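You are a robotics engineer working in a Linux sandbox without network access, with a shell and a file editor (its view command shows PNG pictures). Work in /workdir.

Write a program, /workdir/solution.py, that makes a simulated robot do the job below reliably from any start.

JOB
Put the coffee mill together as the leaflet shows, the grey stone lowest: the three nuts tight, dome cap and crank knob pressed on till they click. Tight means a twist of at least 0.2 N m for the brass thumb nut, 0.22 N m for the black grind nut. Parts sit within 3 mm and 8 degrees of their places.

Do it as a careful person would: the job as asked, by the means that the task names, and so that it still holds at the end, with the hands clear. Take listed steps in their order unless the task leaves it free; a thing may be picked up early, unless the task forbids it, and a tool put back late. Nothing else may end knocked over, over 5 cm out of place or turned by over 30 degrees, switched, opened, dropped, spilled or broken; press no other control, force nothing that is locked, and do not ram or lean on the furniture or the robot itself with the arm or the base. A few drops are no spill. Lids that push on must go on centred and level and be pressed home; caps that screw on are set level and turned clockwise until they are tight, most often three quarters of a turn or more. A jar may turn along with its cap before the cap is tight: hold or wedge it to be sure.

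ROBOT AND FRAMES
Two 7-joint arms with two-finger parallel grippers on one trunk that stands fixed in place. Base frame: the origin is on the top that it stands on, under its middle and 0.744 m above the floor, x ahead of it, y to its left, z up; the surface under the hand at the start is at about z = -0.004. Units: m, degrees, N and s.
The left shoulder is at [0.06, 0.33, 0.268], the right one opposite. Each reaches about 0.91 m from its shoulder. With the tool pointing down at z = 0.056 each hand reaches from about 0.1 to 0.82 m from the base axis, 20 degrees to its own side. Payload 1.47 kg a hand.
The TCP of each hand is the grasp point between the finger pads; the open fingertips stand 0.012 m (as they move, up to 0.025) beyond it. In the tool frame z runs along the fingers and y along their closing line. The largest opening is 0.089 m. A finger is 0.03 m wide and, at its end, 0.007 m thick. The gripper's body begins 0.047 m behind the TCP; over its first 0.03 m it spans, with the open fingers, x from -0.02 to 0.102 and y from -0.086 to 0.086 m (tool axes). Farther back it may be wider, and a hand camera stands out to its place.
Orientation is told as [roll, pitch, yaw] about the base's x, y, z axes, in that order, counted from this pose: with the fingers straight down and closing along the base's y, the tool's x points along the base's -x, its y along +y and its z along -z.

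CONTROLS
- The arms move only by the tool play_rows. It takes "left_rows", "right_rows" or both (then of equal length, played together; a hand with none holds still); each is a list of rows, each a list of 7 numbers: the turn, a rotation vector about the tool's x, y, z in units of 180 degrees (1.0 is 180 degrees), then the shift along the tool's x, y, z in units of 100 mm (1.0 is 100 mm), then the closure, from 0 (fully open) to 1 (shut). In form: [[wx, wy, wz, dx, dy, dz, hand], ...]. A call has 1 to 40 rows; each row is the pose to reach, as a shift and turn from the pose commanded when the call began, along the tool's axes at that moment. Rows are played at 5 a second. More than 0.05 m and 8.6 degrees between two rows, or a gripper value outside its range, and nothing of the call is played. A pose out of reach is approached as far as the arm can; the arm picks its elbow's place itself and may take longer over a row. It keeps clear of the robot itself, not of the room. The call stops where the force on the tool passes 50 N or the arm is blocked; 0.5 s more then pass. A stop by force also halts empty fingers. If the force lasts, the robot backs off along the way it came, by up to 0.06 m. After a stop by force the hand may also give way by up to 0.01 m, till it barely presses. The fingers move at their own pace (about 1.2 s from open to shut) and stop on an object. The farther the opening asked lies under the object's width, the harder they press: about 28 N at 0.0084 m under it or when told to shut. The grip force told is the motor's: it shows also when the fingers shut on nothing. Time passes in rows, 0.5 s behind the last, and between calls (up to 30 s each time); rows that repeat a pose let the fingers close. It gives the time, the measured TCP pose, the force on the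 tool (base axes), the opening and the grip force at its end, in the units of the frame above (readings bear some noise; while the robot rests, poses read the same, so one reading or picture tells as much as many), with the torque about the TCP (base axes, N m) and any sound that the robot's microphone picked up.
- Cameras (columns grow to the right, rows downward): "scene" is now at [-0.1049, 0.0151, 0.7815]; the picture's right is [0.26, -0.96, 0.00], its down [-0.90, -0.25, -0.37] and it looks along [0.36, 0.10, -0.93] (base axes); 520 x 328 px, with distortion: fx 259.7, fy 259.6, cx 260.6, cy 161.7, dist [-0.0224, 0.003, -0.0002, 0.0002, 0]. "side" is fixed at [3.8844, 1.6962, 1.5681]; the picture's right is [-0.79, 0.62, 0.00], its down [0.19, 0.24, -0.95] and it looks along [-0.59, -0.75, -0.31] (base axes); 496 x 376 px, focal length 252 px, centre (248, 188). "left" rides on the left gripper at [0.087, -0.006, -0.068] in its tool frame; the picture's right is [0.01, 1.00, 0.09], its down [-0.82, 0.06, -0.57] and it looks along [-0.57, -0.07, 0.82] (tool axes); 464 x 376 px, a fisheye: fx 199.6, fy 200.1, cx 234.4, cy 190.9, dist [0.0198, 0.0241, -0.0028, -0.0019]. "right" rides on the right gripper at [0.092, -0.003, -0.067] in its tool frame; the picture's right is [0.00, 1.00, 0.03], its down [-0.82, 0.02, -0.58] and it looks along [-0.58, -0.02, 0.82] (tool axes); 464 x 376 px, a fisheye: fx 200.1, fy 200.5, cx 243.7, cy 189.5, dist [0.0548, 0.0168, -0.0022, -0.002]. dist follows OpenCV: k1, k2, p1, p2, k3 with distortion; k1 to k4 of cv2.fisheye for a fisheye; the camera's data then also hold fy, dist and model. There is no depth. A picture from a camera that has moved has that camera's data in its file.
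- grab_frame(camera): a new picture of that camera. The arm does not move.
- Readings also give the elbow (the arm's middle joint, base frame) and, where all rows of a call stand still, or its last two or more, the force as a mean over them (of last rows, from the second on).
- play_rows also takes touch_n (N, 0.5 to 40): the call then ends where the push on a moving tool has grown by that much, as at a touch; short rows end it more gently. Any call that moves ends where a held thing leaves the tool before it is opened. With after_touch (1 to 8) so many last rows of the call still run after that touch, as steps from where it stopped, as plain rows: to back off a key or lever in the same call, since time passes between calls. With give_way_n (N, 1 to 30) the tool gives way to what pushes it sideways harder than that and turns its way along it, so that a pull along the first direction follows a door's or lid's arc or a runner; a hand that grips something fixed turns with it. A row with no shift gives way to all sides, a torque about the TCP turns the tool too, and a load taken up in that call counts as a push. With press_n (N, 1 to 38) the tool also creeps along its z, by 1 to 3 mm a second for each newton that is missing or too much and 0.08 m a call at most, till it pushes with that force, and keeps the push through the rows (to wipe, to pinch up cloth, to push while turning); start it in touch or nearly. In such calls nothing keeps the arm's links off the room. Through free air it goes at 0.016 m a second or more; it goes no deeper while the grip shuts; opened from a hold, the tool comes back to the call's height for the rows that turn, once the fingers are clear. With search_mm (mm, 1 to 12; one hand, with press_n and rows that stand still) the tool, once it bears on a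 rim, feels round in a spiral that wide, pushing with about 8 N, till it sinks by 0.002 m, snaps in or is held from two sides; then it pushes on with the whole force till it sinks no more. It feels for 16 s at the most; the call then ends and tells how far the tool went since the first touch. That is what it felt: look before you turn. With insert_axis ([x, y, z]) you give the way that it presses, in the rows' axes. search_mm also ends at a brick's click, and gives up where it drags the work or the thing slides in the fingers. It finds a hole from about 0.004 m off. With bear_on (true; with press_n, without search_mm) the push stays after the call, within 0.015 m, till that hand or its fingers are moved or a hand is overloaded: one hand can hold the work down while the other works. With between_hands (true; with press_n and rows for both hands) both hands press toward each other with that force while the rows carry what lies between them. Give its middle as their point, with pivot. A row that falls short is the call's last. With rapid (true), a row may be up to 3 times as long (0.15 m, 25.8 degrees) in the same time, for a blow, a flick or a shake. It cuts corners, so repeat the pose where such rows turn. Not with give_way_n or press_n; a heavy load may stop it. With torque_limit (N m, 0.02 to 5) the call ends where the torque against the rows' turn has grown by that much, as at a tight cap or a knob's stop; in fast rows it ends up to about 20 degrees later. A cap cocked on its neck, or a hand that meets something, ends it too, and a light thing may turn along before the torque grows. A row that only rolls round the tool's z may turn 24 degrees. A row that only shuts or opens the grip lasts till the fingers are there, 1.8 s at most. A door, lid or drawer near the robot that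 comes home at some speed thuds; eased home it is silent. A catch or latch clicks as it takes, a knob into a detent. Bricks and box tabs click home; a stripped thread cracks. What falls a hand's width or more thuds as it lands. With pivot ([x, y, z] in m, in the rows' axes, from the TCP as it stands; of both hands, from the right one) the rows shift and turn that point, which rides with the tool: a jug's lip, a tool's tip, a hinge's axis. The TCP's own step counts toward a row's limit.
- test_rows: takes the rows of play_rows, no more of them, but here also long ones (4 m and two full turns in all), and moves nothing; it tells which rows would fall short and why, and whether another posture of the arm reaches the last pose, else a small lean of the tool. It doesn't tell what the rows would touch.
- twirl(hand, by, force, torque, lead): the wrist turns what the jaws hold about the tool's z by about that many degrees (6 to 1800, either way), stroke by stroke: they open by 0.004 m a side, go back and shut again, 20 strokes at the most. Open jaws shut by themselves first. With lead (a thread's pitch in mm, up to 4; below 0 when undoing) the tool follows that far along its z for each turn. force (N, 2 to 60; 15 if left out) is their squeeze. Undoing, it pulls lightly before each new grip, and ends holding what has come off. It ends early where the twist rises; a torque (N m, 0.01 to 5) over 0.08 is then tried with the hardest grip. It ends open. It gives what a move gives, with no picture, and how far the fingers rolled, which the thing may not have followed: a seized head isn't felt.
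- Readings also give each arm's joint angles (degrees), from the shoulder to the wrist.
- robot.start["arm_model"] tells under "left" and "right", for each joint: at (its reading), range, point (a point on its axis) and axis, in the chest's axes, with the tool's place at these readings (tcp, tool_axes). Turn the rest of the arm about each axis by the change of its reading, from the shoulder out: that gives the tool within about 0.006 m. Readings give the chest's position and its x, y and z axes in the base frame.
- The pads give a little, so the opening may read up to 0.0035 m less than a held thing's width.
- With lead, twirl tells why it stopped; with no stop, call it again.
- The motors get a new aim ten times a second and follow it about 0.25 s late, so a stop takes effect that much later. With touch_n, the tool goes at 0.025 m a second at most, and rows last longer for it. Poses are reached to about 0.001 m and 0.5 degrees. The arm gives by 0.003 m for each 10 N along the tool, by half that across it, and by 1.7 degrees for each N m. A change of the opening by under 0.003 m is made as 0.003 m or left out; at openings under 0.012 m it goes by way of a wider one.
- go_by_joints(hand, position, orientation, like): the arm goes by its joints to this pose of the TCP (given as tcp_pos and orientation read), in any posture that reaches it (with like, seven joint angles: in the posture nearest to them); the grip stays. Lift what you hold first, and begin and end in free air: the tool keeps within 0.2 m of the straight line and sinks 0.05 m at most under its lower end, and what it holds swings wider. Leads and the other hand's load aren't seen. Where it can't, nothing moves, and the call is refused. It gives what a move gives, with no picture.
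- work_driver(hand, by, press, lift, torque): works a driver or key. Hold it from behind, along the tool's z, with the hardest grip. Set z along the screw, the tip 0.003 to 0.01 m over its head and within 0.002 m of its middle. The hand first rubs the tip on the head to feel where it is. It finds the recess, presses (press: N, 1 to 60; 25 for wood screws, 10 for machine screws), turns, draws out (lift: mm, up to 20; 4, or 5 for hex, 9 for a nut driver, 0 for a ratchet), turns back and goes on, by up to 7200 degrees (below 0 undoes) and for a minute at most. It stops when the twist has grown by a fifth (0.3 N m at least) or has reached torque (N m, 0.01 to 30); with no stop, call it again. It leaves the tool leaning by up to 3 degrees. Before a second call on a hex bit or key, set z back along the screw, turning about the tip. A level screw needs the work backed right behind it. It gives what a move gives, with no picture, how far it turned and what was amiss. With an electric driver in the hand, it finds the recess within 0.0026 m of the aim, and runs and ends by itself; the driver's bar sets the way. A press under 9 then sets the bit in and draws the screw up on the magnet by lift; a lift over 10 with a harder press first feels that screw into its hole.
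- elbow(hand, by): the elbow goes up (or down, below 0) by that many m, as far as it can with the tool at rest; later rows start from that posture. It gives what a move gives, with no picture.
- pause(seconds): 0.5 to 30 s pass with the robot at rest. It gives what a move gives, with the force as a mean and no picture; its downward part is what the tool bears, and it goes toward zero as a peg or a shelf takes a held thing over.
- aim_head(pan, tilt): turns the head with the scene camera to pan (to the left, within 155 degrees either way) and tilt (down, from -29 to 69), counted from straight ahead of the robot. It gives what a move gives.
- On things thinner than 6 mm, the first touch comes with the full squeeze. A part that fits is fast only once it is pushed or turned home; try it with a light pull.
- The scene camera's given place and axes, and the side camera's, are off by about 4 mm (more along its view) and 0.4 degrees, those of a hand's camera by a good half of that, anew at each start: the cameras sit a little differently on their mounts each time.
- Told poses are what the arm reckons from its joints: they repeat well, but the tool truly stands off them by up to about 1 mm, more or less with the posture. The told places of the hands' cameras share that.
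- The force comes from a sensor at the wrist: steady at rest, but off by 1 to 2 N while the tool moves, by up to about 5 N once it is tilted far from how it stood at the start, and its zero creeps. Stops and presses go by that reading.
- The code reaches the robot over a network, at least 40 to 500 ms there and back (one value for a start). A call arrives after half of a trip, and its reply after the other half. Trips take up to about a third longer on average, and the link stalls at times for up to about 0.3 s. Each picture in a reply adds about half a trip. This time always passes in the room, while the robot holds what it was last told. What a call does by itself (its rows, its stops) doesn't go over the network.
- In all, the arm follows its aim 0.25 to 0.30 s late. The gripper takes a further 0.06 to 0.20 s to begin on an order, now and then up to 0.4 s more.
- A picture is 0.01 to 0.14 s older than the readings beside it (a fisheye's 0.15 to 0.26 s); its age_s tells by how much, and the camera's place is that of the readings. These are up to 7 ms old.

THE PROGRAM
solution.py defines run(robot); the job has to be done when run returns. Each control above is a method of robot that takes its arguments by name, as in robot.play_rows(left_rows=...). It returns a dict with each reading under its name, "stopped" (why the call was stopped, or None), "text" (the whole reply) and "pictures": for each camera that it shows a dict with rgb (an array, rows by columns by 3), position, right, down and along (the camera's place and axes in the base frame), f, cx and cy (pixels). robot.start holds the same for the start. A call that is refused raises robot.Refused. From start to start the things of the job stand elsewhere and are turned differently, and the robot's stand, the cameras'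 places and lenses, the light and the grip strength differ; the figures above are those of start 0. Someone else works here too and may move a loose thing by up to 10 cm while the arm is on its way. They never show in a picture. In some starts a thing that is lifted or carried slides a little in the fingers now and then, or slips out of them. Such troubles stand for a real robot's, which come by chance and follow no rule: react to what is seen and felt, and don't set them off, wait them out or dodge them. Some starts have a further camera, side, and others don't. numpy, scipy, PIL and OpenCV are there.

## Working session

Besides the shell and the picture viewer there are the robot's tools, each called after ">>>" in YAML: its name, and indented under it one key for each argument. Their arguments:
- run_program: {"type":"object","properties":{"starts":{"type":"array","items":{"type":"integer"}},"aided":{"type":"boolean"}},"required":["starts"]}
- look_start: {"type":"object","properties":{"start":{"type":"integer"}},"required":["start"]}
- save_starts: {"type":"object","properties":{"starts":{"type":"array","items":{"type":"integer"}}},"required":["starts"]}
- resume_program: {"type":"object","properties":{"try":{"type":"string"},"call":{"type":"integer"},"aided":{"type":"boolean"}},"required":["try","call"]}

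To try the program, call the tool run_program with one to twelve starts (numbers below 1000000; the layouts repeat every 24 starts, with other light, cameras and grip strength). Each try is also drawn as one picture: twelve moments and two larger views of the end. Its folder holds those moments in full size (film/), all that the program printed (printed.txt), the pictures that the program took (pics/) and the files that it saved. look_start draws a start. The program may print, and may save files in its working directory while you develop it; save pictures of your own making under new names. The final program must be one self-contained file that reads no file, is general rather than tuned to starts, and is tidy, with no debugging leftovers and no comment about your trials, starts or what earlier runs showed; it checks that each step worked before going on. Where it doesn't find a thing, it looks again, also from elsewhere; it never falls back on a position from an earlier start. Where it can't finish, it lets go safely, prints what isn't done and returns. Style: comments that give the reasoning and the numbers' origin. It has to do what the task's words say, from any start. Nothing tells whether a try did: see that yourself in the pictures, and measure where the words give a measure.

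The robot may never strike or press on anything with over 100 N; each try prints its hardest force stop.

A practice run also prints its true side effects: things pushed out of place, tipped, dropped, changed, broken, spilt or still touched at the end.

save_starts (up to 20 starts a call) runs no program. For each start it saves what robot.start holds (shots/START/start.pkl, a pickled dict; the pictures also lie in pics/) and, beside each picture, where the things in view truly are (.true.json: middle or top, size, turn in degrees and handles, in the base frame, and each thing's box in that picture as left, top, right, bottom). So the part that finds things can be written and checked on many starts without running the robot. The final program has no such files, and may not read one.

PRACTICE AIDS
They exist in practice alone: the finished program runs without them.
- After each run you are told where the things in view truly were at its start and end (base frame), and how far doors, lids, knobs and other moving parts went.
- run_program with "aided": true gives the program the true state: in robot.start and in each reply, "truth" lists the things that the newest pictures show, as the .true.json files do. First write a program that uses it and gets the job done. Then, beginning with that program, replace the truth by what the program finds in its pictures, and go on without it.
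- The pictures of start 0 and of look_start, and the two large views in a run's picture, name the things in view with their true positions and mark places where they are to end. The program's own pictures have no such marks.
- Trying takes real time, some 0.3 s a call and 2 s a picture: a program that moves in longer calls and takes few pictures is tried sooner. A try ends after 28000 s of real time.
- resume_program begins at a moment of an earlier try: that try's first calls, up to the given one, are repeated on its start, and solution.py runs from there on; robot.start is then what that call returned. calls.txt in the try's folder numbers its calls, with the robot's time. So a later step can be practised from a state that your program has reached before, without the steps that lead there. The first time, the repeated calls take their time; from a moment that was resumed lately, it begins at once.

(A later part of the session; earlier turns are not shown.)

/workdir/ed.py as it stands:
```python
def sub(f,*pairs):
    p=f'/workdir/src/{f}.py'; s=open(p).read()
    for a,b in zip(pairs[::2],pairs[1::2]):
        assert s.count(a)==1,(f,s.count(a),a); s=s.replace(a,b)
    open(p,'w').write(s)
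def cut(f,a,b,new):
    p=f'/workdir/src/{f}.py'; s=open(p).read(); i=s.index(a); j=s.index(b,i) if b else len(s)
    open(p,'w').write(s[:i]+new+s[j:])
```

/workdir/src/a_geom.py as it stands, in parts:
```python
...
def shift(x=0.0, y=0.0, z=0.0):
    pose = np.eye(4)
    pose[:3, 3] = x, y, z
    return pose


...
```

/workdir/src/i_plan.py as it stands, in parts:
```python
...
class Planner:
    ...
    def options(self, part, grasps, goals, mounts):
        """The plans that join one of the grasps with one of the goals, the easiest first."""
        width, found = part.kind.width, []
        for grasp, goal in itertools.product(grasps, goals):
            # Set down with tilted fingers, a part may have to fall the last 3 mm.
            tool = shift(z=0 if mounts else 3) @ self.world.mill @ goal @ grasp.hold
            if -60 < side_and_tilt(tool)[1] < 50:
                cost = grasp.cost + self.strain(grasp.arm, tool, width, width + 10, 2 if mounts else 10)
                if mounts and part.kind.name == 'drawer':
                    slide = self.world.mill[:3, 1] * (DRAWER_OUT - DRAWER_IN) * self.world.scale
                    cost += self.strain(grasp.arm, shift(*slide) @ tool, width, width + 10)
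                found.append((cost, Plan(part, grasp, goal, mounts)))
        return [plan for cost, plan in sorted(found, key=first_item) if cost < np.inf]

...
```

```bash
cd /workdir && cat src/j_job.py
```

```text
from i_plan import *  # DEV

# ----------------------------------------------------------------------------
# The job
# ----------------------------------------------------------------------------


class Moved(Trouble):
    """A part is not where the plan took it to be."""


class Job:
    TIGHT = 0.32  # N m: the 0.2 and 0.22 asked for, and half as much again
    LEAST_TIGHT = 0.26  # N m: still enough where the fingers slip on the nut before that
    ROTOR = 'sleeve', 'white stone', 'worm', 'crank'
    DRAG = 4.5  # the grind nut drags the rotor clockwise by 3 to 7 degrees, so that is set back beforehand

    def __init__(self, robot):
        self.robot = robot
        self.arms = [Arm(robot, name) for name in ('left', 'right')]
        self.world = self.planner = None
        self.active = None  # the arm that is not parked
        self.load = None  # the part in its fingers, and the tool's pose in the part's frame

    # Getting about

    def park(self):
        arm = self.active
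        if arm:
            goal = arm.from_polar(70 * arm.outward, 420, 420, 0, 0)
            if self.world:
                self.travel(arm, goal, empty_hand(arm.opening))
            else:
                arm.hop(goal)
        self.active = None

    def use(self, arm):
        """Only one arm is over the table at a time."""
        if arm is not self.active:
            self.park()
            self.active = arm

    def way_to(self, arm, goal, hand):
        """A way that is clear of the things and of the robot itself, or None."""
        for way in itertools.islice(self.world.routes(arm, arm.aim, goal, hand), 3):
            self.use(arm)
            if arm.allows([arm.aim, *way, goal]):
                return way
        return None

    def travel(self, arm, goal, hand, opening=None):
        way = self.way_to(arm, goal, hand)
        if way is None:
            log('noway', arm.name, arm.polar(arm.aim), arm.polar(goal), len(list(self.world.routes(arm, arm.aim, goal, hand))))  # DEV
            raise Trouble('there is no clear way')
        arm.go_straight(way[0])
        for pose in way[1:]:
            arm.hop(pose)
        if opening is not None and abs(arm.opening - opening) > 3:
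            arm.grip(opening)
        arm.go_straight(goal)

    def go(self, arm, goal, opening):
        """Takes the empty hand to the goal, with the fingers that far open."""
        self.use(arm)
        self.travel(arm, goal, empty_hand(arm.opening, opening), opening)

    def easiest(self, choices, opening, least=10):
        """Of (arm, tool pose) choices, those that the empty hand can go to, the easiest first."""
        costs = [(self.planner.strain(arm, tool, opening, opening, least) + 2 * (arm is not self.active)
                  + norm(rotation_vector(inverse(arm.aim) @ tool)) / 150, (arm, tool)) for arm, tool in choices]
        for cost, (arm, tool) in sorted(costs, key=first_item):
            if cost < np.inf and self.way_to(arm, tool, empty_hand(arm.opening, opening)):
                yield arm, tool

    def reach_for(self, point, opening, above, arms=None):
        """Brings an upright hand over the point; returns the arm and the pose with the fingertips on the point."""
        self.planner.redraw(())
        tools = [tool_pose(point + UP * (fingertip(opening) + above), side) for side in range(0, 360, 30)]
        for arm, tool in self.easiest(itertools.product(arms or self.arms, tools), opening, 6):
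            self.go(arm, tool, opening)
            return arm, shift(z=-above) @ tool
        raise Trouble('it is out of reach')

    # Looking

    def get_ready(self):
        for arm in self.arms:
            arm.play(arm.line(shift(z=max(0, 400 - arm.aim[2, 3])) @ arm.aim))
        for arm in sorted(self.arms, key=lambda arm: -arm.aim[1, 3] * arm.outward):
            self.use(arm)
            for bearing in max(arm.polar(arm.aim)[0] * arm.outward, -10) + np.array([0, 25, 50]):
                with suppress(Trouble):
                    arm.hop(arm.from_polar(bearing * arm.outward, 400, 420, 0, 0))
                    break

    def survey(self, steps=(0,)):
        """Pictures of the whole table, from two arcs about each shoulder, over the top of the leaflet."""
        views = []
        for arm in self.arms:
            self.park()
            self.use(arm)
            arm.grip(FULL_OPENING)
            for bearing, distance in [(b, 500) for b in (42, 14, -14, -42)] + [(b, 265) for b in (-65, -20, 30, 85)]:
                for step in steps:
                    arm.hop(arm.from_polar(bearing * arm.outward, distance + step, 340, 0, -25))
                    views.append(arm.look())
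        return views

    def look_at(self, point, height, count):
        """Pictures of a point from different sides, the hand about that high above it."""
        self.planner.redraw(())
        choices = [(arm, tool_pose(point, side, tilt) @ shift(z=-height - more)) for arm in self.arms
                   for side in range(0, 360, 30) for tilt, more in ((0, 0), (20, 0), (-25, 70), (-45, 100))]
        views = []
        for _ in range(count):
            for arm, tool in self.easiest(choices, FULL_OPENING):
                self.go(arm, tool, FULL_OPENING)
                views.append(arm.look())
                choices = [choice for choice in choices if choice[1][:3, 1] @ tool[:3, 1] < 0.1]
                break
        return views

    def measure_mill(self, survey):
        """Calibrates each hand's camera on the mill, from all round it and by touching the spindle."""
        world, spindle_tops = self.world, {}
        views = [view for arm in self.arms
                 for view in nearest_views([view for view in survey if view.arm is arm], world.mill[:3, 3], 3)]
        tip = apply(world.mill, UP * SPINDLE_TOP * world.scale)
        for arm in reversed(self.arms):
            bearing = azimuth(tip - arm.shoulder)
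            for twist, tilt in ((-135, 0), (-45, -30), (45, 0), (135, -30), (135, 20), (-45, 20)):
                choices = [(arm, tool_pose(tip + UP * 35, bearing + twist + more, tilt)) for more in (0, -20, 20)]
                for _, tool in self.easiest(choices, FULL_OPENING):
                    self.go(arm, tool, FULL_OPENING)
                    views.append(arm.look())
                    break
            try:
                _, tool = self.reach_for(tip, 0, 20, [arm])
            except Trouble:
                continue  # this arm will not work at the mill
            if arm.feel(shift(z=-15) @ tool, 3, 3) > 0.5:
                spindle_tops[arm] = arm.tool[2, 3] - fingertip(0)
            arm.rise(25)
        world.scale = calibrate(views, self.arms, world.mill, world.scale, spindle_tops)
        world.mill = between(*(arm.mill for arm in self.arms), 0.5)

    def take_stock(self):
        L.tag = 'survey'  # DEV
        if restore(self, Planner): return  # DEV
        self.get_ready()
        for steps in ((0, 40), (60, 100)):
            pairs = self.survey(steps)
            support, mill, scale = find_slab(pairs[::2], BODY, 'dark', -4.0, (15, 15, 4, 5, 0.04))
            if support > 0.3:
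                break
        else:
            raise Trouble('the mill was not found')
        world = self.world = World(pairs, mill, scale)
        self.planner, views = Planner(world, self.arms, self.way_to), pairs[::2]
        L.tag = 'calibrate'  # DEV
        self.measure_mill(views)
        world.board = find_board(views, BOARD.scaled(world.scale), world.table_z)
        world.loose = [Part(kind.scaled(world.scale)) for kind in KINDS]
        world.redraw()
        # Big parts first, and plain ones before doubtful ones: each one found rules out its place.
        by_size = sorted(world.loose, key=lambda part: -np.prod(np.ptp(part.kind.shape.points, axis=0)[:2]))
        for part in by_size:
            score, pose = search(views, world, part.kind)
            part.pose = pose if score > PLAIN_MATCH else None
            log_part('seen', Part(part.kind, pose), score)  # DEV
        for part in by_size:
            if part.pose is None:
                self.confirm(part, views)
        log_state(self)  # DEV

    def confirm(self, part, views, near=None):
        """Finds the part in the pictures and makes sure of it from close by."""
        L.tag = 'confirm ' + part.kind.name  # DEV
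        wrong = []
        while part.pose is None and len(wrong) < 3:
            score, pose = search(views, self.world, part.kind, near, wrong)
            log_part('guess', Part(part.kind, pose), score)  # DEV
            if score < WEAK_MATCH * 0.7:
                break
            wrong.append(Part(part.kind, pose))
            part.pose = pose
            self.recognise(part, self.look_at(part.middle, 100, 2) or views)
        return part.pose is not None

    def recognise(self, part, views, rests=None):
        """Updates the part's pose from close pictures, or forgets it if the part is not there."""
        score, pose = max((locate(views, self.world, part.kind, part.middle, rest, close=True)
                           for rest in rests or part.kind.rests), key=first_item)
        log_part('close', Part(part.kind, pose), score)  # DEV
        part.pose = pose if score > WEAK_MATCH else None

    def find(self, part):
        """Looks for a part where it was last, and then all over the table."""
        L.tag = 'find ' + part.kind.name  # DEV
        if part.last_seen is not None:
            spot = np.r_[part.last_seen[:2], self.world.table_z]
            if self.confirm(part, self.look_at(spot, 230, 3), spot):
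                return
        views = self.survey((np.random.default_rng(int(self.arms[0].reply['clock'])).uniform(0, 80),))
        self.world.redraw()
        if not self.confirm(part, views):
            raise Trouble('it was not found')

    # Taking parts and setting them down

    def pick(self, part, grasp):
        """Takes the part up; returns the tool's pose in the part's frame."""
        arm, kind, planned = grasp.arm, part.kind, part.pose
        L.tag = 'pick ' + kind.name  # DEV
        self.world.redraw()
        self.go(arm, shift(z=HOVER) @ planned @ grasp.hold, grasp.opening)
        part.last_seen = part.middle
        views = [arm.look()]
        self.recognise(part, views, [part.rest])
        if part.pose is None:
            raise Moved('it is no longer there')
        # Of the turns that look alike, take the one that the plan was made for.
        turned = azimuth(part.pose[:3, 1]) - azimuth(planned[:3, 1])
        error = wrap(turned, kind.period_at(part.rest) or 1e-6)
        part.pose = shift(*part.middle) @ turn(z=error - turned) @ shift(*-part.middle) @ part.pose
        if norm(part.middle - part.last_seen) > 5 or abs(error) > 10:
            raise Moved('it lies otherwise')
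        tool = part.pose @ grasp.hold
        arm.go_straight(shift(z=HOVER - 5) @ tool)
        if arm.feel(tool, 5) > 3:
            raise Trouble('the hand met something on its way down')
        views.append(arm.look())
        part.pose = refine(views, kind, part.pose, 1.0)
        log_part('final', part, outline_support(views[1:], kind.shape, part.pose))  # DEV
        # From so low only its edges tell: they come to 0.35 and more, and without it to about 0.1.
        if outline_support(views[1:], kind.shape, part.pose) < 0.25:
            raise Moved('it is not between the fingers')
        arm.grip(0)
        held = inverse(arm.tool) @ part.pose
        if len(kind.sides) <= 4 and kind.name != 'crank' or part.rest % 180:
            held[:3, :3] = grasp.hold[:3, :3].T  # flat faces are squared up by the fingers
        held[1, 3] = 0  # and every part is centred
        self.load = part, inverse(held)
        part.pose = None
        self.check_load(arm)
        log_held(self, arm, 'gripped')  # DEV
        arm.rise(30, 10)
        return inverse(held)

    def check_load(self, arm):
        part, _ = self.load
        if not -5 < arm.opening - part.kind.width < 3:  # the pads give by up to 3.5 mm
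            raise Trouble('it is not held')

    def carry(self, arm, pose):
        """Takes the held part to the pose; returns the hold as it is on arrival."""
        part, hold = self.load
        self.world.redraw()
        self.travel(arm, pose @ hold, laden_hand(part.kind, hold))
        self.check_load(arm)
        self.load = part, hold_seen(arm.look(), part.kind, hold)
        log_held(self, arm, 'arrived', hold)  # DEV
        return self.load[1]

    def let_go(self, arm, pose):
        part, self.load = self.load[0], None
        arm.grip(max(arm.opening, part.kind.width) + 10)
        part.pose, part.last_seen = pose, arm.tool[:3, 3]
        return part

    def set_down(self, arm, pose):
        L.tag = 'set ' + self.load[0].kind.name  # DEV
        hold = self.carry(arm, shift(z=30) @ pose)
        arm.go_straight(shift(z=25) @ pose @ hold)
        arm.feel(shift(z=-8) @ pose @ hold, 3, 4)
        self.let_go(arm, pose).settle(self.world.table_z)
        arm.rise(HOVER, 15)

    def free_hand(self):
        """Sets down what is held, if that can be done, and draws the hand back."""
        arm = self.active
        if arm is None:
            return
        if self.load and arm.opening > 5:
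            part, hold = self.load
            try:
                self.check_load(arm)
                arm.feel(shift(z=HOVER) @ arm.aim, 12)
                self.planner.redraw(())
                pose = self.planner.resting_place(Part(part.kind, arm.tool @ inverse(hold)), arm, hold)
                if pose is not None:
                    return self.set_down(arm, pose)
            except Trouble:
                pass
            if self.load and arm.opening > 5:
                arm.feel(shift(z=self.world.table_z - arm.aim[2, 3]) @ arm.aim)
        if self.load:
            self.let_go(arm, None)
        elif arm.closure == 1 and arm.opening > 5:
            arm.grip(arm.opening + 10)
        arm.play(arm.line(shift(z=HOVER) @ arm.aim, 15))

    # Mounting

    def seats(self, kind):
        """The poses in the mill's frame that the part may be lowered to."""
        scale = self.world.scale
        if kind.name == 'drawer':
            places = [shift(0, (FRONT + DRAWER_HALF - DRAWER_OUT) * scale, kind.seat + 1)]
        elif kind.name == 'thumb nut':
            taken = [apply(inverse(self.world.mill), part.middle)[0] for part in self.world.mounted]
            places = [shift(x * scale, 0, kind.seat) for x in (STUD_X, -STUD_X) if all(x * other < 900 for other in taken)]
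        elif kind.name == 'knob':
            places = [turn(z=self.crank_turn()) @ shift(CRANK_PIN * scale, 0, kind.seat)]
        else:
            places = [shift(z=kind.seat) @ turn(z=self.DRAG if kind.name in self.ROTOR else 0)]
        start = 0 if kind.period else -azimuth((self.world.mill @ places[0])[:3, 0])
        return [place @ turn(z=start + yaw) for place in places for yaw in range(0, 360, kind.period or 15)]

    def thread_on(self, arm, seat):
        """Lowers the held part over its spindle, stud or pin, and lets go of it."""
        part, _ = self.load
        kind = part.kind
        L.tag = 'put ' + kind.name  # DEV
        clear = self.world.support(seat[:3, 3]) - seat[2, 3] + 6
        hold = self.carry(arm, shift(z=clear + 8) @ seat)
        tool = shift(z=kind.short) @ seat @ hold
        arm.go_straight(shift(z=clear) @ seat @ hold)
        # The holes leave 0.6 mm all round, about as much as the cameras are off.
        # So where the part comes to bear too early, the hand feels round for the hole.
        for spiral in (3, 3, 5, 7, None):
            arm.feel(shift(z=tool[2, 3] - 3 - arm.aim[2, 3]) @ arm.aim)
            self.check_load(arm)
            if arm.tool[2, 3] - tool[2, 3] > 3.5 and spiral:
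                arm.play([arm.aim] * 3, press_n=6, search_mm=spiral, insert_axis=(-arm.aim[2, :3]).tolist())
            log('gap', kind.name, spiral, (arm.tool - tool)[:3, 3])  # DEV
            if arm.tool[2, 3] - tool[2, 3] <= 3.5:
                break
        else:
            raise Trouble('it does not go down to its seat')
        log_held(self, arm, 'seated')  # DEV
        self.let_go(arm, self.world.mill @ inverse(arm.mill) @ seat)

    def slide_drawer(self, arm, entry):
        part, _ = self.load
        L.tag = 'put drawer'  # DEV
        scale, inward = self.world.scale, entry[:3, 1]
        hold = self.carry(arm, shift(z=25) @ entry)
        arm.go_straight(shift(z=15) @ entry @ hold)
        arm.feel(shift(z=-6) @ entry @ hold, 3, 3)
        start = shift(z=1) @ arm.aim
        arm.move([shift(z=4) @ start, start])  # a single millimetre might be left out
        # The slot leaves 1.1 mm on either side. Where a corner catches, try beside it.
        for aside in (0, 1.5, -1.5, 3, -3):
            lane = shift(*entry[:3, 0] * aside) @ start
            arm.go_straight(lane, 10)
            if arm.feel(shift(*inward * (DRAWER_OUT - DRAWER_IN) * scale) @ lane, 6, 3) < 15:
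                break
        else:
            arm.go_straight(start, 10)
            raise Trouble('it does not go into its slot')
        home = shift(*inward * DRAWER_OUT * scale - UP) @ entry
        self.let_go(arm, self.world.mill @ inverse(arm.mill) @ home)
        arm.go_straight(shift(*-inward * 4) @ lane)

    def shut_drawer(self, part):
        """Pushes on its knob with the shut fingers: with their edge, or else with their back."""
        self.planner.redraw([part])
        scale, run_up = self.world.scale, DRAWER_IN + 15
        knob = np.array([0, FRONT + DRAWER_HALF - DRAWER_KNOB, PLATE + 15]) * scale + UP * fingertip(0)
        arms = sorted(self.arms, key=lambda arm: arm is not self.active)
        for arm, (side, thickness) in itertools.product(arms, ((-90, 15), (0, 5.5), (180, 5.5))):
            start, shut, beyond = (arm.mill @ tool_pose(knob - [0, thickness + back, 0], side)
                                   for back in (run_up, 0, -12))
            if (sum(self.planner.strain(arm, tool, 0, 0) for tool in (start, shut)) < np.inf
                    and self.way_to(arm, start, empty_hand(0))):
                break
        else:
            raise Trouble('no hand can push it shut')
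        self.go(arm, shift(z=30) @ start, 0)
        arm.feel(start)
        short = arm.feel(beyond, 10, 4) - 12
        log('drawer short', short, side)  # DEV
        if short > 1.5:
            short = arm.feel(beyond, 35, 2) - 12
        arm.go_straight(start)
        if short > 2.5:
            raise Trouble('it does not shut')

    def turning_room(self, part):
        """The arm with the longest free stroke about a nut: (arm, tool at its start, degrees)."""
        self.planner.redraw([part])
        width, strokes = part.kind.width, []
        for arm in self.arms:
            point = apply(arm.mill @ inverse(self.world.mill) @ part.pose, UP * (3 + fingertip(width)))
            tools = [tool_pose(point, azimuth(point - arm.shoulder) + twist) for twist in range(150, -151, -10)]
            for free, run in itertools.groupby(tools, lambda tool: self.planner.strain(
                    arm, tool, width, width + 10) < np.inf):
                run = list(run)[1:-1]
                if free and len(run) > 3:
                    strokes.append((arm, run[0], 10 * (len(run) - 1)))
        for arm, tool, stroke in sorted(strokes, key=lambda found: -found[2] - 50 * (found[0] is self.active)):
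            while stroke >= 30 and self.way_to(arm, tool, empty_hand(width + 10)):
                if self.way_to(arm, tool @ turn(z=stroke), empty_hand(width + 10)):
                    return arm, tool, stroke
                stroke -= 30
        raise Trouble('there is no room to turn it')

    def screw_down(self, part):
        """Runs a nut down its thread of 1 mm pitch, stroke by stroke, and pulls it tight."""
        kind = part.kind
        L.tag = 'screw ' + kind.name  # DEV
        arm, seated, stroke = self.turning_room(part)
        self.go(arm, shift(z=30) @ seated, kind.width + 10)
        start = shift(z=kind.short) @ seated
        if arm.feel(start, 5) > 2:
            raise Trouble('the fingers do not get round it')
        angles, slack = np.linspace(0, stroke, int(np.ceil(stroke / 20)) + 1), []
        for _ in range(int(12 * 360 / stroke)):  # over twice the turns that the thread takes
            slack.append(arm.twist)
            arm.grip(0)
            if not -5 < arm.opening - kind.width < 3:
                raise Trouble('it is not on its thread')
            sink = min(1 / 360, (start[2, 3] - seated[2, 3]) / stroke)
            if arm.play([start @ turn(z=angle) @ shift(z=sink * angle) for angle in angles[1:]], torque_limit=0.15):
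                left = stroke - rotation_vector(inverse(start) @ arm.aim @ turn(z=10))[2] % 360 + 10
                if self.pull_tight(arm, np.median(slack), left + 10):
                    return arm.grip(kind.width + 10)
            arm.grip(kind.width + 10)
            start = start @ shift(z=sink * stroke)
            turned = rotation_vector(inverse(start) @ arm.aim @ turn(z=10))[2] % 360 - 10
            arm.move([start @ turn(z=angle) for angle in np.linspace(turned, 0, int(turned / 20) + 2)[1:]])
        raise Trouble('it does not get tight')

    def pull_tight(self, arm, slack, room):
        """After a stop the arm springs back, so the last of the turn is made in small steps."""
        twists, most = [], 0.0
        while len(twists) < min(room, 90) / 3 and most < self.TIGHT:
            arm.play([arm.aim @ turn(z=3)])
            twists.append(arm.twist - slack)
            most = max(most, sum(twists[-3:]) / 3)  # single readings scatter by 0.03 N m
        log('twists', np.array(twists), slack)  # DEV
        return most >= (self.LEAST_TIGHT if len(twists) >= 30 else self.TIGHT)

    def press_home(self, part):
        """A part slides in the fingers before it clicks, so the shut fingertips push on its top."""
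        L.tag = 'press ' + part.kind.name  # DEV
        top = apply(self.active.mill @ inverse(self.world.mill) @ part.pose, UP * part.kind.height)
        arm, tool = self.reach_for(top, 0, 15)
        arm.feel(shift(z=-5) @ tool, 4, 3)
        first_touch = arm.tool[2, 3]
        for force in (12, 18, 24, 30, 38):
            arm.feel(shift(z=-22) @ tool, force, 1.5)
            clicked = 'snap' in str(arm.reply.get('heard'))
            log('press', force, first_touch - tool[2, 3], arm.tool[2, 3] - tool[2, 3], arm.reply.get('heard'))  # DEV
            if clicked:
                return
        raise Trouble('it does not click')

    def crank_turn(self):
        """How far the mounted crank is turned from its place."""
        L.tag = 'crank'  # DEV
        crank = next(part for part in self.world.mounted if part.kind.name == 'crank')
        views = self.look_at(apply(crank.pose, [50, 0, 10]), 90, 2)
        if not views:
            raise Trouble('the crank cannot be seen')

        def posed(view, angle):
            return view.arm.mill @ turn(z=angle) @ shift(z=crank.kind.seat)

        rough = max(range(-60, 61), key=lambda angle: sum(
            outline_support([view], crank.kind.shape, posed(view, angle)) for view in views))
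        fine, = fit(lambda q: [(view, crank.kind.shape, inverse(view.camera) @ posed(view, rough + q[0]), ())
                                    for view in views], [1.0], (2, 1.5, 1.5))
        crank.pose = self.world.mill @ turn(z=rough + fine) @ shift(z=crank.kind.seat)
        log_part('crank', crank, rough + fine)  # DEV
        return rough + fine

    def carry_out(self, plan):
        log('PLAN', plan.part.kind.name, plan.grasp.arm.name, 'mount' if plan.mounts else plan.goal[:2, 3], round(plan.grasp.cost, 1), plan.grasp.arm.polar(plan.part.pose @ plan.grasp.hold), plan.grasp.arm.polar(self.world.mill @ plan.goal @ plan.grasp.hold))  # DEV
        arm = plan.grasp.arm
        self.pick(plan.part, plan.grasp)
        if not plan.mounts:
            return self.set_down(arm, self.world.mill @ plan.goal)
        (self.slide_drawer if plan.part.kind.name == 'drawer' else self.thread_on)(arm, arm.mill @ plan.goal)
        self.world.loose.remove(plan.part)
        self.world.mounted.append(plan.part)

    def persist(self, step, done, tries):
        """Repeats a step until it is done; gives up after so many troubles."""
        for _ in range(4 * tries):
            try:
                step()
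                if done():
                    return
            except (Trouble, self.robot.Refused) as trouble:
                log('TROUBLE', L.tag, repr(trouble))  # DEV
                self.free_hand()
                tries -= 0.5 if isinstance(trouble, Moved) else 1
                if tries <= 0:
                    raise
        raise Trouble('it gets no nearer to its place')

    def mount(self, part):
        seats = self.seats(part.kind)

        def advance():
            for lost in self.world.loose:
                if lost.pose is None and (lost is part or lost.last_seen is not None):
                    self.find(lost)
            plan = self.planner.next_move(part, seats)
            if plan is None:
                raise Trouble('no hand can bring it to its place')
            self.carry_out(plan)

        self.persist(advance, lambda: part in self.world.mounted, 6)
        fasten = {'drawer': self.shut_drawer, 'thumb nut': self.screw_down, 'grind nut': self.screw_down,
                  'cap': self.press_home, 'knob': self.press_home}.get(part.kind.name)
        if fasten:
            self.persist(lambda: fasten(part), lambda: True, 3)
        self.free_hand()
        log_state(self)  # DEV


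def run(robot):
    robot = Counting(robot)  # DEV
    job, to_do = Job(robot), [kind.name for kind in KINDS]
    try:
        job.take_stock()
        for part in list(job.world.loose):
            job.mount(part)
            to_do.remove(part.kind.name)
    except (Trouble, robot.Refused) as trouble:
        print(f'Stopped at the {to_do[0]}: {trouble}. Not done: {", ".join(to_do)}.')
    with suppress(Trouble):
        job.park()
    log_end(job)  # DEV
```

```bash
cd /workdir && cat src/e_parts.py && cat src/g_world.py
```

```text
from d_arm import *  # DEV

# ----------------------------------------------------------------------------
# The mill and its parts. Sizes were measured in close pictures; all of them share
# one scale factor, which is found anew on the mill's body.
# ----------------------------------------------------------------------------

# The mill's frame: on the table under the spindle, x to the right and y to the back
# as seen from the drawer's side.
PLATE, DECK, BOSS_TOP, PILLAR_TOP, STUD_TOP, SPINDLE_TOP = 8, 60, 76, 96.3, 113.6, 192
STUD_X, FRONT = 68, -49.5


def on_front(half_width, z0, z1):
    return np.array([[-half_width, FRONT, z0], [half_width, FRONT, z0],
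                     [half_width, FRONT, z1], [-half_width, FRONT, z1]])


BODY = Shape(
    [(box(-105, 105, -100, 60, 0, PLATE), 'dark'), (box(-84.8, 84.8, FRONT, -FRONT, PLATE, DECK), 'dark'),
     (box(-5.5, 5.5, -5.5, 5.5, DECK, BOSS_TOP), None), (rod(2.5, BOSS_TOP, SPINDLE_TOP), None)]
    + [(rod(7.9, DECK, PILLAR_TOP, x), None) for x in (STUD_X, -STUD_X)]
    + [(rod(2.2, PILLAR_TOP, STUD_TOP, x), None) for x in (STUD_X, -STUD_X)],
    [(on_front(55.6, 44.9, 57.4), None), (on_front(29.3, PLATE, 44.8), None)]
    + [(ring(2.9, 9.7, x, y), None) for x in (96, -96) for y in (48, -88)], spacing=4)

BOARD = Shape([(box(-125, 125, -40, 40, 0, 8), 'wood'), (box(-54, -46, -24, 24, 8, 16), 'wood'),
               (rod(2.3, 8, 26, x=-100), 'wood')], spacing=6)


def flat(outline):
    """The same mark, facing down."""
    return outline[::-1]


def bored(solids, hole, height, spacing=2.0):
    """A shape with a hole through it, given by its outline at z = 0."""
    return Shape(solids, [(hole + UP * height, None), (flat(hole), None)], spacing)


def drawer_knob(points):
    return apply(shift(z=19) @ turn(x=90), points)


@dataclass(eq=False)
class Kind:
    """A sort of part. Its frame is at its foot, on the axis that it is mounted by."""
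    name: str
    shape: Shape
    width: float  # between the fingers
    hold: float  # the fingertips' height above its foot
    seat: float  # its foot's height in the finished mill
    period: float = 0  # the turn about z after which it looks the same; 0 for a round part
    rests: tuple = (0,)  # the angles about its y at which it can lie still, the usual one first
    sides: tuple = tuple(range(0, 360, 15))  # where the hand's camera may be
    tilts: tuple = (0,)  # of the hand while mounting it; the spindle is longer than the fingers
    short: float = 0  # how far above its seat it stops until it is screwed or pressed

    @property
    def height(self):
        return self.shape.points[:, 2].max()

    def scaled(self, factor):
        return replace(self, shape=self.shape.scaled(factor), width=self.width * factor,
                       hold=self.hold * factor, seat=self.seat * factor)

    def period_at(self, rest):
        """On its side, a part with like ends looks the same after half a turn."""
        return self.period if rest % 180 == 0 else 360 if 180 in self.rests else 180

    def resting(self, rest):
        """Its pose when it lies with its middle over the origin of a level surface."""
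        pose = turn(y=rest) @ shift(z=-self.height / 2)
        return shift(z=-apply(pose, self.shape.points)[:, 2].min()) @ pose


@dataclass(eq=False)
class Part:
    kind: Kind
    pose: np.ndarray = None  # None while it is not known where the part lies
    last_seen: np.ndarray = None  # where to look for it first

    @property
    def middle(self):
        return apply(self.pose, UP * self.kind.height / 2)

    def settle(self, height):
        """Lets it come to rest on a level surface."""
        yaw = azimuth(self.pose[:3, 1]) - 90
        self.pose = shift(*self.middle[:2], height) @ turn(z=yaw) @ self.kind.resting(self.rest)

    @property
    def rest(self):
        return min(self.kind.rests, key=lambda rest: abs(rest - lean_of(self.pose)))


SQUARE_HOLE, ROUND_HOLE = square(12.6, 0), ring(3.1, 0)
DRAWER_HALF, DRAWER_KNOB, CRANK_PIN, PIN_TOP = 38.3, 58.3, 76, 21

THUMB_NUT = Kind('thumb nut', bored([(rod(12.2, 5, 15), 'brass'), (rod(8, 0, 5), None)], ROUND_HOLE, 15),
                 width=24.8, hold=5, seat=98.5, rests=(0, 90, 180), short=5.5)

# In the leaflet's order.
KINDS = (
    Kind('drawer', Shape([(box(-28.2, 28.2, -DRAWER_HALF, DRAWER_HALF, 0, 33), 'wood'),
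                          (drawer_knob(rod(3.5, DRAWER_HALF, 48)), None),
                          (drawer_knob(lathe((3.5, 46.5), (8, 50), (8, 55), (4, DRAWER_KNOB))), 'brass')],
                         [(rectangle(-24.3, 24.3, -34.4, 34.4, 33), 'wood')], 3),
         width=56.4, hold=12, seat=PLATE, period=360, sides=(90, 270), tilts=(0, -25)),
    Kind('grey stone', bored([(rod(24.1, 0, 16), 'grey')], SQUARE_HOLE, 16),
         width=48.2, hold=4, seat=DECK, period=90, tilts=(33,)),
    Kind('sleeve', bored([(box(-5.6, 5.6, -5.6, 5.6, 0, 77), 'steel')], ROUND_HOLE, 77),
         width=11.5, hold=57, seat=BOSS_TOP, period=90, rests=(0, 90), sides=(0, 90, 180, 270)),
    Kind('white stone', bored([(rod(24.1, 0, 16), 'white')], SQUARE_HOLE, 16),
         width=48.2, hold=4, seat=BOSS_TOP, period=90, tilts=(33,)),
    Kind('casing', Shape([(rod(28.6, 0, 36), 'brass')], [(ring(24.9, 36), None)]),
         width=57.2, hold=20, seat=DECK, rests=(0, 90), tilts=(33,)),
    Kind('hopper', Shape([(box(-80.2, 80.2, -28.5, 28.5, 0, 2.5), 'copper'),
                          (lathe((20, 2.5), (25.3, 19), (28.2, 36)), 'copper')],
                         [(ring(26.3, 36), None)] + [(ring(3.9, 2.5, x), None) for x in (STUD_X, -STUD_X)]),
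         width=55.2, hold=29, seat=96, period=180, sides=tuple(range(0, 360, 36)), tilts=(33,)),  # ten flats
    THUMB_NUT,
    THUMB_NUT,
    Kind('worm', bored([(rod(10.6, 0, 48), 'steel')], SQUARE_HOLE, 48),
         width=21.2, hold=41, seat=92, period=90, rests=(0, 90)),
    Kind('crank', bored([(rod(15.1, 0, 14), 'brass'), (box(-35.9, -12, -7.3, 7.3, 0, 12), 'brass'),
                         (box(12, 83, -5.1, 5.1, 0, 6.5), 'brass'),
                         (rod(2.8, 6.5, PIN_TOP, x=CRANK_PIN), None)], SQUARE_HOLE, 14),
         width=30.2, hold=2, seat=140, period=360, sides=(0, 180)),
    Kind('washer', Shape([(rod(12, 0, 3), 'steel')], [(ring(3.1, 3), None)], 2),
         width=24, hold=-3, seat=154),
    Kind('spacer', bored([(rod(8, 0, 12), 'red')], ROUND_HOLE, 12),
         width=16, hold=2, seat=157, rests=(0, 90)),
    Kind('grind nut', bored([(rod(17.6, 3.5, 13), 'black'), (rod(8, 0, 3.5), None)], ROUND_HOLE, 13),
         width=35.8, hold=2, seat=168.5, rests=(0, 90), short=5),
    Kind('cap', Shape([(lathe((7.9, 0), (7.9, 11.6), (4.3, 16)), 'brass')], [(flat(ROUND_HOLE), None)], 2),
         width=16, hold=3, seat=182.4, rests=(0, 90, 180), short=2),
    Kind('knob', Shape([(rod(8.5, 0, 18), 'dark'), (lathe((8.5, 18), (14, 25), (14, 32), (7, 38)), 'dark')],
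                       [(flat(ROUND_HOLE), None)], 2),
         width=28, hold=20, seat=144.5, rests=(78, 0, 180), short=1),
)
from f_scene import *  # DEV

# ----------------------------------------------------------------------------
# What stands where, as maps of height, and ways through it
# ----------------------------------------------------------------------------

FINE = 2.0  # the cell of the height maps
MARGINS = (0, 2, 6, 10, 16, 24)  # there is a map with everything widened by each of these

# The robot's own post and the arms' feet, as its cameras show them.
ROBOT = ([rod(56, 0, 130), box(-130, 25, -35, 35, 0, 900)]
         + [solid + [60, y, 0] for y in (330, -330)
            for solid in (box(-90, 77, -62, 62, 0, 1), rod(64, 0, 40), rod(55, 0, 340))])


@lru_cache(maxsize=None)
def hand_points(opening):
    """Points all over the gripper, its camera and the wrist, in the tool frame."""
    # The outer knuckles swing with the fingers' 55 mm links.
    swing = np.degrees(np.arcsin((FULL_OPENING / 2 - 9) / 55) - np.arcsin((opening / 2 - 9) / 55))
    knuckle = apply(shift(0, 35, -91) @ turn(x=swing), np.r_[box(-6, 6, 0, 36, 0, 10), box(-6, 6, 30, 51, 18, 40)])
    solids = gripper_solids(opening) + [
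        knuckle, knuckle * [1, -1, 1], box(-58, -35, -17, 17, -118, -83), box(76, 107, -22, 22, -100, -60),
        np.r_[box(35, 40, -18, 18, -135, -120), box(78, 100, -18, 18, -110, -95)], rod(46, -230, -110)]
    shape = Shape([(solid, None) for solid in solids], spacing=7)
    return np.r_[shape.edge, shape.skin, shape.points]


def empty_hand(*openings):
    return np.vstack([hand_points(opening) for opening in {round(opening) for opening in openings}])


def draw(chart, solids, pose=np.eye(4)):
    """Raises a height map to the tops of convex solids."""
    for solid in solids:
        points = apply(pose, solid)
        corners = np.array(cells(chart, points)[::-1], np.int32).T.copy()
        inside = cv2.fillConvexPoly(np.zeros(chart.shape, np.uint8), cv2.convexHull(corners), 1) > 0
        chart[inside] = np.maximum(chart[inside], points[:, 2].max())
    return chart


def hops(first, last):
    """Places from one to another in Arm.polar's terms. They lie so close that a move
    by the joints from each to the next keeps within about 15 mm of the line."""
    bearing, distance, _, twist, tilt = np.abs(last - first)
    count = max(bearing / 60, distance / 150, tilt / 36, twist * max(abs(first[4]), abs(last[4])) / 1600)
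    return np.linspace(first, last, int(count) + 2)[1:]


class World:
    NOTHING = -50.0  # the height of empty cells; the table itself is checked apart
    CARRY_HEIGHT = 45.0  # over the bare table
    LINK = rod(48, -48, -48)[::4]  # the underside of the arm's joints and tubes

    def __init__(self, views, mill, scale):
        """Starts from pairs of pictures of the whole table."""
        self.mill, self.scale, self.board = mill, scale, None
        self.loose, self.mounted = [], []
        self.table = self._table_top(views[::2])
        self.others = self._other_things(stereo_heights(views))
        self.redraw()

    @property
    def table_z(self):
        return self.mill[2, 3]

    def _table_top(self, views):
        blue = (mosaic(views, grid(z=self.table_z), 'table') > 0.6).astype(np.uint8)
        labels, _ = ndimage.label(cv2.erode(blue, disc(3)))
        sizes = np.bincount(labels[labels > 0])
        patches = np.argwhere(sizes[labels] > sizes.max() / 10)  # the things on it cut it up
        return cv2.fillConvexPoly(np.zeros_like(blue), cv2.convexHull(patches[:, ::-1].astype(np.int32)), 1) > 0

    def _other_things(self, heights):
        """The leaflet, the pot and the like: all that is taller or bulkier than a part."""
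        known = draw(draw(np.full_like(heights, self.NOTHING), ROBOT), BODY.scaled(self.scale).corners, self.mill)
        heights[cv2.dilate(known, disc(6)) > 30] = self.NOTHING
        heights[cv2.dilate(known, disc(25)) > 300] = self.NOTHING  # the arm moves between its two pictures
        heights = cv2.morphologyEx(heights, cv2.MORPH_CLOSE, disc(2))
        labels, _ = ndimage.label(heights > self.table_z + 60)
        tall = (labels > 0) & ((np.bincount(labels.ravel())[labels] * COARSE ** 2 > 75 ** 2)
                               | np.isin(labels, labels[heights > self.table_z + 130]))
        # Plain faces leave gaps, which are closed. Below 60 mm the things are continued
        # at the leaflet's slope of 60 degrees, and 10 mm are added for the map's error.
        heights = cv2.morphologyEx(np.where(tall, heights, self.NOTHING), cv2.MORPH_CLOSE, disc(8))
        foot = self.table_z + 55 - 1.7 * COARSE * ndimage.distance_transform_edt(~tall)
        heights = np.maximum(cv2.dilate(heights, disc(1)) + 10, foot)
        return heights[cells(heights, grid(FINE))].astype(np.float32)

    def fixtures(self, without=()):
        """The shapes and poses of what a part may lie on."""
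        return ([(BODY.scaled(self.scale), self.mill)]
                + ([(BOARD.scaled(self.scale), self.board)] if self.board is not None else [])
                + [(part.kind.shape, part.pose) for part in self.mounted if part not in without])

    def redraw(self, without=()):
        self.ground = np.full_like(self.others, self.NOTHING)
        for shape, pose in self.fixtures(without):
            draw(self.ground, shape.corners, pose)
        self.fixed = draw(np.maximum(self.ground, self.others), ROBOT)
        chart = self.fixed.copy()
        for part in self.loose:
            if part.pose is not None and part not in without:
                draw(chart, part.kind.shape.corners, part.pose)
        self.charts = [chart]
        for step in np.diff(MARGINS):
            self.charts.append(cv2.dilate(self.charts[-1], disc(int(step / FINE))))

    def support(self, points):
        """The height of the surface under the points."""
        return np.maximum(self.ground[cells(self.ground, points)], self.table_z)

    def shows(self, view, points):
        """Which points are in the picture with nothing tall in front of them."""
        shown = view.free(view.pixels(points))
        for share in np.arange(0.06, 0.95, 0.06):
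            ray = points + (view.camera[:3, 3] - points) * share
            shown &= self.fixed[cells(self.fixed, ray)] < ray[..., 2]
        return shown

    def arm_points(self, arm, tool, hand):
        """The hand's points and those of the arm beyond its own shoulder, in the base frame."""
        posture = arm.posture(tool)
        if not posture:
            return apply(tool, hand)
        corner, elbow, wrist = posture[1]
        centres = np.vstack([np.linspace(arm.shoulder, corner, 7), np.linspace(elbow, wrist, 8),
                             apply(tool, -UP * arm.HAND)])
        links = (centres[:, None] + self.LINK).reshape(-1, 3)
        return np.r_[apply(tool, hand), links[norm((links - arm.shoulder)[:, :2]) > 90]]

    def depth(self, points, level):
        """How far the points reach down into the things, these widened by MARGINS[level]."""
        return (self.charts[level][cells(self.ground, points)] - points[:, 2]).max()

    def hits(self, points):
        """For each of MARGINS, how many of the points come closer than that to something."""
        index, heights = cells(self.ground, points), points[:, 2]
        return np.array([np.count_nonzero(np.maximum(chart[index], self.table_z) > heights) for chart in self.charts])

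    def floor(self, arm, place, hand, level):
        """The least height at which the hand passes a place."""
        points = self.arm_points(arm, arm.from_polar(*place), hand)
        return place[2] + max(self.depth(points, level) + 25, self.table_z + self.CARRY_HEIGHT - points[:, 2].min())

    def routes(self, arm, start, goal, hand):
        """Ways from above the start to above the goal, each over one hump and
        no higher than needed; those with the widest margin come first."""
        first, last = arm.polar(start), arm.polar(goal)
        for level, detour in itertools.product((5, 3, 1), (None, 430, 330, 530)):
            corners = [first, last]
            if detour:
                corners[1:1] = [np.r_[end[0], detour, end[2:4], max(end[4], -25)] for end in corners]
            way = np.vstack([first, *map(hops, corners, corners[1:])])
            way[:, 2] = min(first[2], last[2])
            needed = [max(self.floor(arm, place, hand, level) for place in polar_line(*ends, 25))
                      for ends in zip(way, way[1:])]
            needed = np.maximum([first[2], *needed], [*needed, last[2]])
            way[:, 2] = np.minimum(np.maximum.accumulate(needed), np.maximum.accumulate(needed[::-1])[::-1])
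            poses = [shift(z=way[0, 2] - first[2]) @ start] + [arm.from_polar(*place) for place in way[1:]]
            if way[:, 2].max() < 480 and all(arm.reaches(pose, 174) or np.allclose(pose, start) for pose in poses):
                yield poses
```

```bash
cd /workdir && cat src/d_arm.py && cat t4.py && cat rs.sh hl.sh
```

```text
from c_view import *  # DEV

# ----------------------------------------------------------------------------
# The arms
# ----------------------------------------------------------------------------


class Trouble(Exception):
    """A step did not work out; it may be tried again."""


def polar_line(first, last, step):
    """Places from one to another in Arm.polar's terms, a step or 0.4 degrees to its mm apart."""
    bearing, distance, height, twist, tilt = last - first
    length = norm([np.radians(bearing) * max(first[1], last[1]), distance, height])
    return np.linspace(first, last, int(max(length, np.hypot(bearing + twist, tilt) / 0.4) / step) + 2)


class Arm:
    """One arm with its gripper and camera, kept with its elbow up."""

    # From robot.start["arm_model"]: shoulder to elbow and elbow to wrist (each bent
    # away from its joint's axis), the wrist's side offset, and wrist to TCP.
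    UPPER_ARM, UPPER_ARM_BEND, FOREARM, FOREARM_BEND = 297.7, 10.16, 351.2, 12.75
    WRIST_OFFSET, HAND = 76.0, 247.0

    def __init__(self, robot, name):
        self.robot, self.name = robot, name
        self.outward = 1 if name == 'left' else -1
        self.shoulder = np.array([60.0, 330.0 * self.outward, 268.0])
        self.reply = robot.pause(seconds=0.5)
        self.closure = max(0.0, 1 - self.opening / FULL_OPENING)
        self.told_mount = inverse(self.tool) @ View(self._picture()).told
        self.mount = self.told_mount.copy()
        self.mill = None  # the mill's pose as this arm reckons it
        self.aim = self.tool  # the commanded pose, from which rows count

    def reading(self, name):
        return np.array(self.reply[f'{self.name}_{name}'], float)

    @property
    def tool(self):
        roll, pitch, yaw = self.reading('orientation')
        return shift(*self.reading('tcp_pos') * 1000) @ turn(z=yaw) @ turn(y=pitch) @ turn(x=roll) @ turn(y=180)

    @property
    def opening(self):
        return float(self.reading('opening')) * 1000

    @property
    def twist(self):
        """The torque that the tool puts on a thing, clockwise seen from above."""
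        return float(self.reading('ft_torque')[2])

    def call(self, control, **arguments):
        self.reply = getattr(self.robot, control)(**arguments)
        log_call(self, control, arguments)  # DEV
        return self.reply['stopped']

    def _picture(self):
        return self.robot.grab_frame(camera=self.name)['pictures'][self.name]

    def look(self):
        self.call('pause', seconds=0.5)  # a picture is up to 0.26 s older than its readings
        return log_view(View(self._picture(), self))  # DEV
        return View(self._picture(), self)

    def polar(self, tool):
        """A pose as bearing and distance from the shoulder, height, wrist turn and tilt.
        A straight line in these keeps the wrist inside its range."""
        offset = tool[:3, 3] - self.shoulder
        side, tilt = side_and_tilt(tool)
        return np.array([azimuth(offset), norm(offset[:2]), tool[2, 3], wrap(side - azimuth(offset)), tilt])

    def from_polar(self, bearing, distance, height, twist, tilt):
        point = self.shoulder * [1, 1, 0] + heading(bearing) * distance + UP * height
        return tool_pose(point, bearing + twist, tilt)

    def posture(self, tool):
        """The joint angles that go with a tool pose, and the places of the upper arm's end,
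        the elbow and the wrist. None where the arm does not reach the pose with its elbow up."""
        axis = tool[:3, 2]
        hub = tool[:3, 3] - self.HAND * axis - self.shoulder
        ahead = forearm = unit(hub * [1, 1, 0])
        for _ in range(5):  # the wrist's offset lies in the plane of forearm and tool
            offset = unit(forearm - (forearm @ axis) * axis + 0.1 * (ahead - (ahead @ axis) * axis))
            wrist = hub - self.WRIST_OFFSET * offset
            span = norm(wrist)
            if not 150 < span < 644 or wrist @ ahead < 65 or offset @ (ahead + UP / 2) < 0.3:
                return None  # folded up (139 mm), stretched (649 mm) or flipped over
            along = (span ** 2 + self.UPPER_ARM ** 2 - self.FOREARM ** 2) / (2 * span)
            outward = wrist / span
            upward = unit(UP - outward * outward[2])
            elbow = outward * along + upward * np.sqrt(self.UPPER_ARM ** 2 - along ** 2)
            dip = np.arctan2(elbow @ upward, span - along) + np.radians(self.FOREARM_BEND)
            forearm = outward * np.cos(dip) - upward * np.sin(dip)
        hinge, wrist_hinge = heading(azimuth(wrist) + 90), np.cross(offset, axis)
        lean = angle_about(hinge, UP, elbow) - self.UPPER_ARM_BEND
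        angles = np.array([-azimuth(wrist), lean, 0, angle_about(hinge, UP, forearm) % 360 - lean,
                           -angle_about(forearm, hinge, wrist_hinge), angle_about(wrist_hinge, forearm, axis),
                           -angle_about(axis, offset, tool[:3, 0])])
        angles[::2] *= self.outward  # the arms are mirror images
        corner = 293 * (UP * np.cos(np.radians(lean)) + heading(azimuth(wrist)) * np.sin(np.radians(lean)))
        return angles, self.shoulder + [corner, elbow, wrist]

    def reaches(self, tool, wrist_range=160):
        """The last joint turns by 175 degrees either way; some of that is kept in hand."""
        posture = self.posture(tool)
        bearing, _, _, twist, _ = self.polar(tool)
        return posture is not None and max(abs(posture[0][6]), abs(twist)) < wrist_range and abs(bearing) < 170

    def _rows(self, poses):
        rows, last = [], np.zeros(3)
        for step in inverse(self.aim) @ poses:
            short = rotation_vector(step)  # past half a turn it flips, and is carried on the long way
            last = min(short, short - 360 * unit(short), key=lambda vector: norm(vector - last))
            rows.append([*last / 180, *step[:3, 3] / 100, self.closure])
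        return {f'{self.name}_rows': np.array(rows).tolist()}

    def allows(self, poses):
        """Whether the robot finds that it would keep clear of itself along the poses."""
        corners = [self.polar(pose) for pose in poses]
        places = np.vstack([polar_line(*ends, 50)[1:] for ends in zip(corners, corners[1:])])
        poses = [self.from_polar(*place) for place in places[::-(len(places) // 40 + 1)][::-1]]
        try:
            text = self.robot.test_rows(**self._rows(poses))['text']  # DEV
            if 'every row is in reach' not in text: log('   test', self.name, self.polar(poses[-1]), len(poses), text[:200].replace('\n', ' '))  # DEV
            return 'would meet' not in text  # DEV
            return 'would meet' not in self.robot.test_rows(**self._rows(poses))['text']
        except self.robot.Refused:
            return False

    def play(self, poses, **options):
        """Plays poses as rows; returns why that stopped, or None."""
        for start in range(0, len(poses), 40):
            batch = poses[start:start + 40]
            stopped = self.call('play_rows', **self._rows(batch), **options)
            way, self.aim = unit(batch[-1][:3, 3] - self.aim[:3, 3]), batch[-1]
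            missed = self.tool[:3, 3] - self.aim[:3, 3]
            if stopped and "row's line" in stopped:
                self.aim = shift(*way * (way @ missed)) @ self.aim
            elif stopped or 'press_n' in options:
                self.aim = self.tool
            elif norm(missed) > 4 + 0.3 * options.get('touch_n', 10):  # the arm gives 0.3 mm to the newton
                self.aim, stopped = self.tool, 'the arm fell short'
            if stopped:
                return stopped
        return None

    def line(self, goal, step=25.0):
        change = inverse(self.aim) @ goal
        count = int(max(norm(change[:3, 3]) / step, norm(rotation_vector(change)) / 8)) + 1
        return [between(self.aim, goal, (k + 1) / count) for k in range(count)]

    def move(self, poses):
        """Plays poses through free air."""
        stopped = self.play(poses)
        if stopped:
            raise Trouble(stopped)

    def go_straight(self, goal, step=25.0):
        if not np.allclose(goal, self.aim, atol=0.01):
            self.move(self.line(goal, step))

    def rise(self, by, step=25.0):
        self.go_straight(shift(z=by) @ self.aim, step)

    def feel(self, goal, force=4, step=5.0):
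        """Goes toward the goal until it touches something; returns how far it stayed short."""
        self.play(self.line(goal, step), touch_n=force)
        return norm((goal - self.aim)[:3, 3])

    def grip(self, opening):
        self.closure = float(np.clip(1 - opening / FULL_OPENING, 0, 1))
        self.play([self.aim])

    def hop(self, goal):
        """Goes by the joints, with the elbow straight above the arm's line. Over many rows the
        elbow would drift aside and down; and this is absolute, where rows are relative."""
        orientation = Rotation.from_matrix((goal @ turn(y=180))[:3, :3]).as_euler('xyz', degrees=True)
        try:
            stopped = self.call('go_by_joints', hand=self.name, position=(goal[:3, 3] / 1000).tolist(),
                                orientation=orientation.tolist(), like=self.posture(goal)[0].tolist())
        except self.robot.Refused as refusal:
            raise Trouble(refusal) from None
        self.aim = self.tool if stopped else goal
        if stopped:
            raise Trouble(stopped)
# planner dry run on the worlds of earlier runs: t4.py RUN:START ...
from dev import *
from j_job import *
from t_post import FA
import sys
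def fake(W):
    arms=[FA('left'),FA('right')]; J=Job.__new__(Job); J.world=W; J.crank_turn=lambda:0; J.arms=arms; J.active=None
    for a in arms: a.mill=W.mill; a.aim=a.from_polar(70*a.outward,420,420,0,0)
    J.way_to=lambda a,t,h:next(W.routes(a,a.aim,t,h),None); J.planner=Planner(W,arms,J.way_to); W.redraw(); return J
def dry(W):
    J=fake(W); P=J.planner; out=[]
    for part in list(W.loose):
        seats=J.seats(part.kind)
        for n in range(8):
            t=time.time(); plan=part.pose is not None and P.next_move(part,seats); t=time.time()-t
            if not plan: out.append(f'{part.kind.name} NONE {t:.0f}s'); plan=Plan(part,None,seats[0],True)
            else:
                g=plan.grasp; a,b=(g.arm.polar(p@g.hold) for p in(plan.part.pose,W.mill@plan.goal))
                way=next(W.routes(g.arm,shift(z=30)@plan.part.pose@g.hold,shift(z=30)@W.mill@plan.goal@g.hold,laden_hand(plan.part.kind,g.hold)),None)
                if not plan.mounts or g.cost>3 or t>8 or not way: out.append(f"{plan.part.kind.name[:6]}{'' if plan.mounts else '>T'} {g.arm.name[0]} c{g.cost:.0f} r{a[1]:.0f} t{a[4]:.0f}"+(f'>{b[4]:.0f}' if abs(a[4]-b[4])>1 else '')+(f' {t:.0f}s' if t>8 else '')+('' if way else ' NOWAY'))
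            plan.part.pose=W.mill@plan.goal
            if plan.mounts: break
            plan.part.settle(W.table_z)
        W.loose.remove(part); W.mounted.append(part)
        if 'nut' in part.kind.name:
            try: a,_,s=J.turning_room(part); out.append(f'{a.name[0]}{s}')
            except Trouble: out.append('stroke NONE')
    return ', '.join(out)
if __name__=='__main__':
    for a in sys.argv[1:]:
        run,st=map(int,a.split(':')); print(st,dry(state(run,st,0,[])[2]),flush=True)
#!/bin/bash
# summary of a run: troubles, refused tests, twists, end
for d in runs/$1_start*; do s=${d##*start}; echo "== $s $(grep STATE $d/log.txt | tail -1 | cut -d' ' -f3-) tests $(grep -c '^   test' $d/log.txt) searches $(grep -c search_mm $d/log.txt) plans $(grep -c ^PLAN $d/log.txt)"
./hl.sh $1 $s 500 | grep '^TROUBLE\|^END\|^crank\|REFUSED' | sed -e "s/; the commanded pose.*//" -e 's/TROUBLE /T /' -e 's/^\(crank crank [-0-9.]*\).*/\1/' | uniq -c | sed 's/^ *1 //;s/^ *//' ; done
#!/bin/bash
# high-level log: hl.sh RUN START [width]
grep -v '^   #' runs/$1_start$2/log.txt | sed -e 's/  */ /g' -e 's/\[ /[/g' -e 's/ \]/]/g' -e 's/\([0-9]\.[0-9][0-9]\)[0-9]\+/\1/g' | cut -c1-${3:-200}
```

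```bash
cd /workdir && python - <<'E'
from ed import *
sub('i_plan',"shift(z=0 if mounts else 3) @ self.world.mill","shift(z=part.kind.short if mounts else 3) @ self.world.mill")
sub('e_parts',"width=24, hold=-3, seat=154),","width=24, hold=-3, seat=154, short=4),")
sub('e_parts',"# how far above its seat it stops until it is screwed or pressed","# how far above its seat it is let go, to be screwed or pressed down, or to fall")
E
timeout 550 python t4.py 28:96 28:100 28:113
```

```text
Traceback (most recent call last):
  File "/workdir/t4.py", line 31, in <module>
    run,st=map(int,a.split(':')); print(st,dry(state(run,st,0,[])[2]),flush=True)
                                               ~~~~~^^^^^^^^^^^^^
  File "/workdir/dev.py", line 83, in state
    w,X,_=pickle.load(gzip.open(f'/workdir/runs/{run:03d}_start{st}/state{n}.pkl')); V,arms=loadv(run,sel,st)
                      ~~~~~~~~~^^^^^^^^^^^^^^^^^^^^^^^^^^^^^^^^^^^^^^^^^^^^^^^^^^^
FileNotFoundError: [Errno 2] No such file or directory: '/workdir/runs/028_start96/state0.pkl'
```

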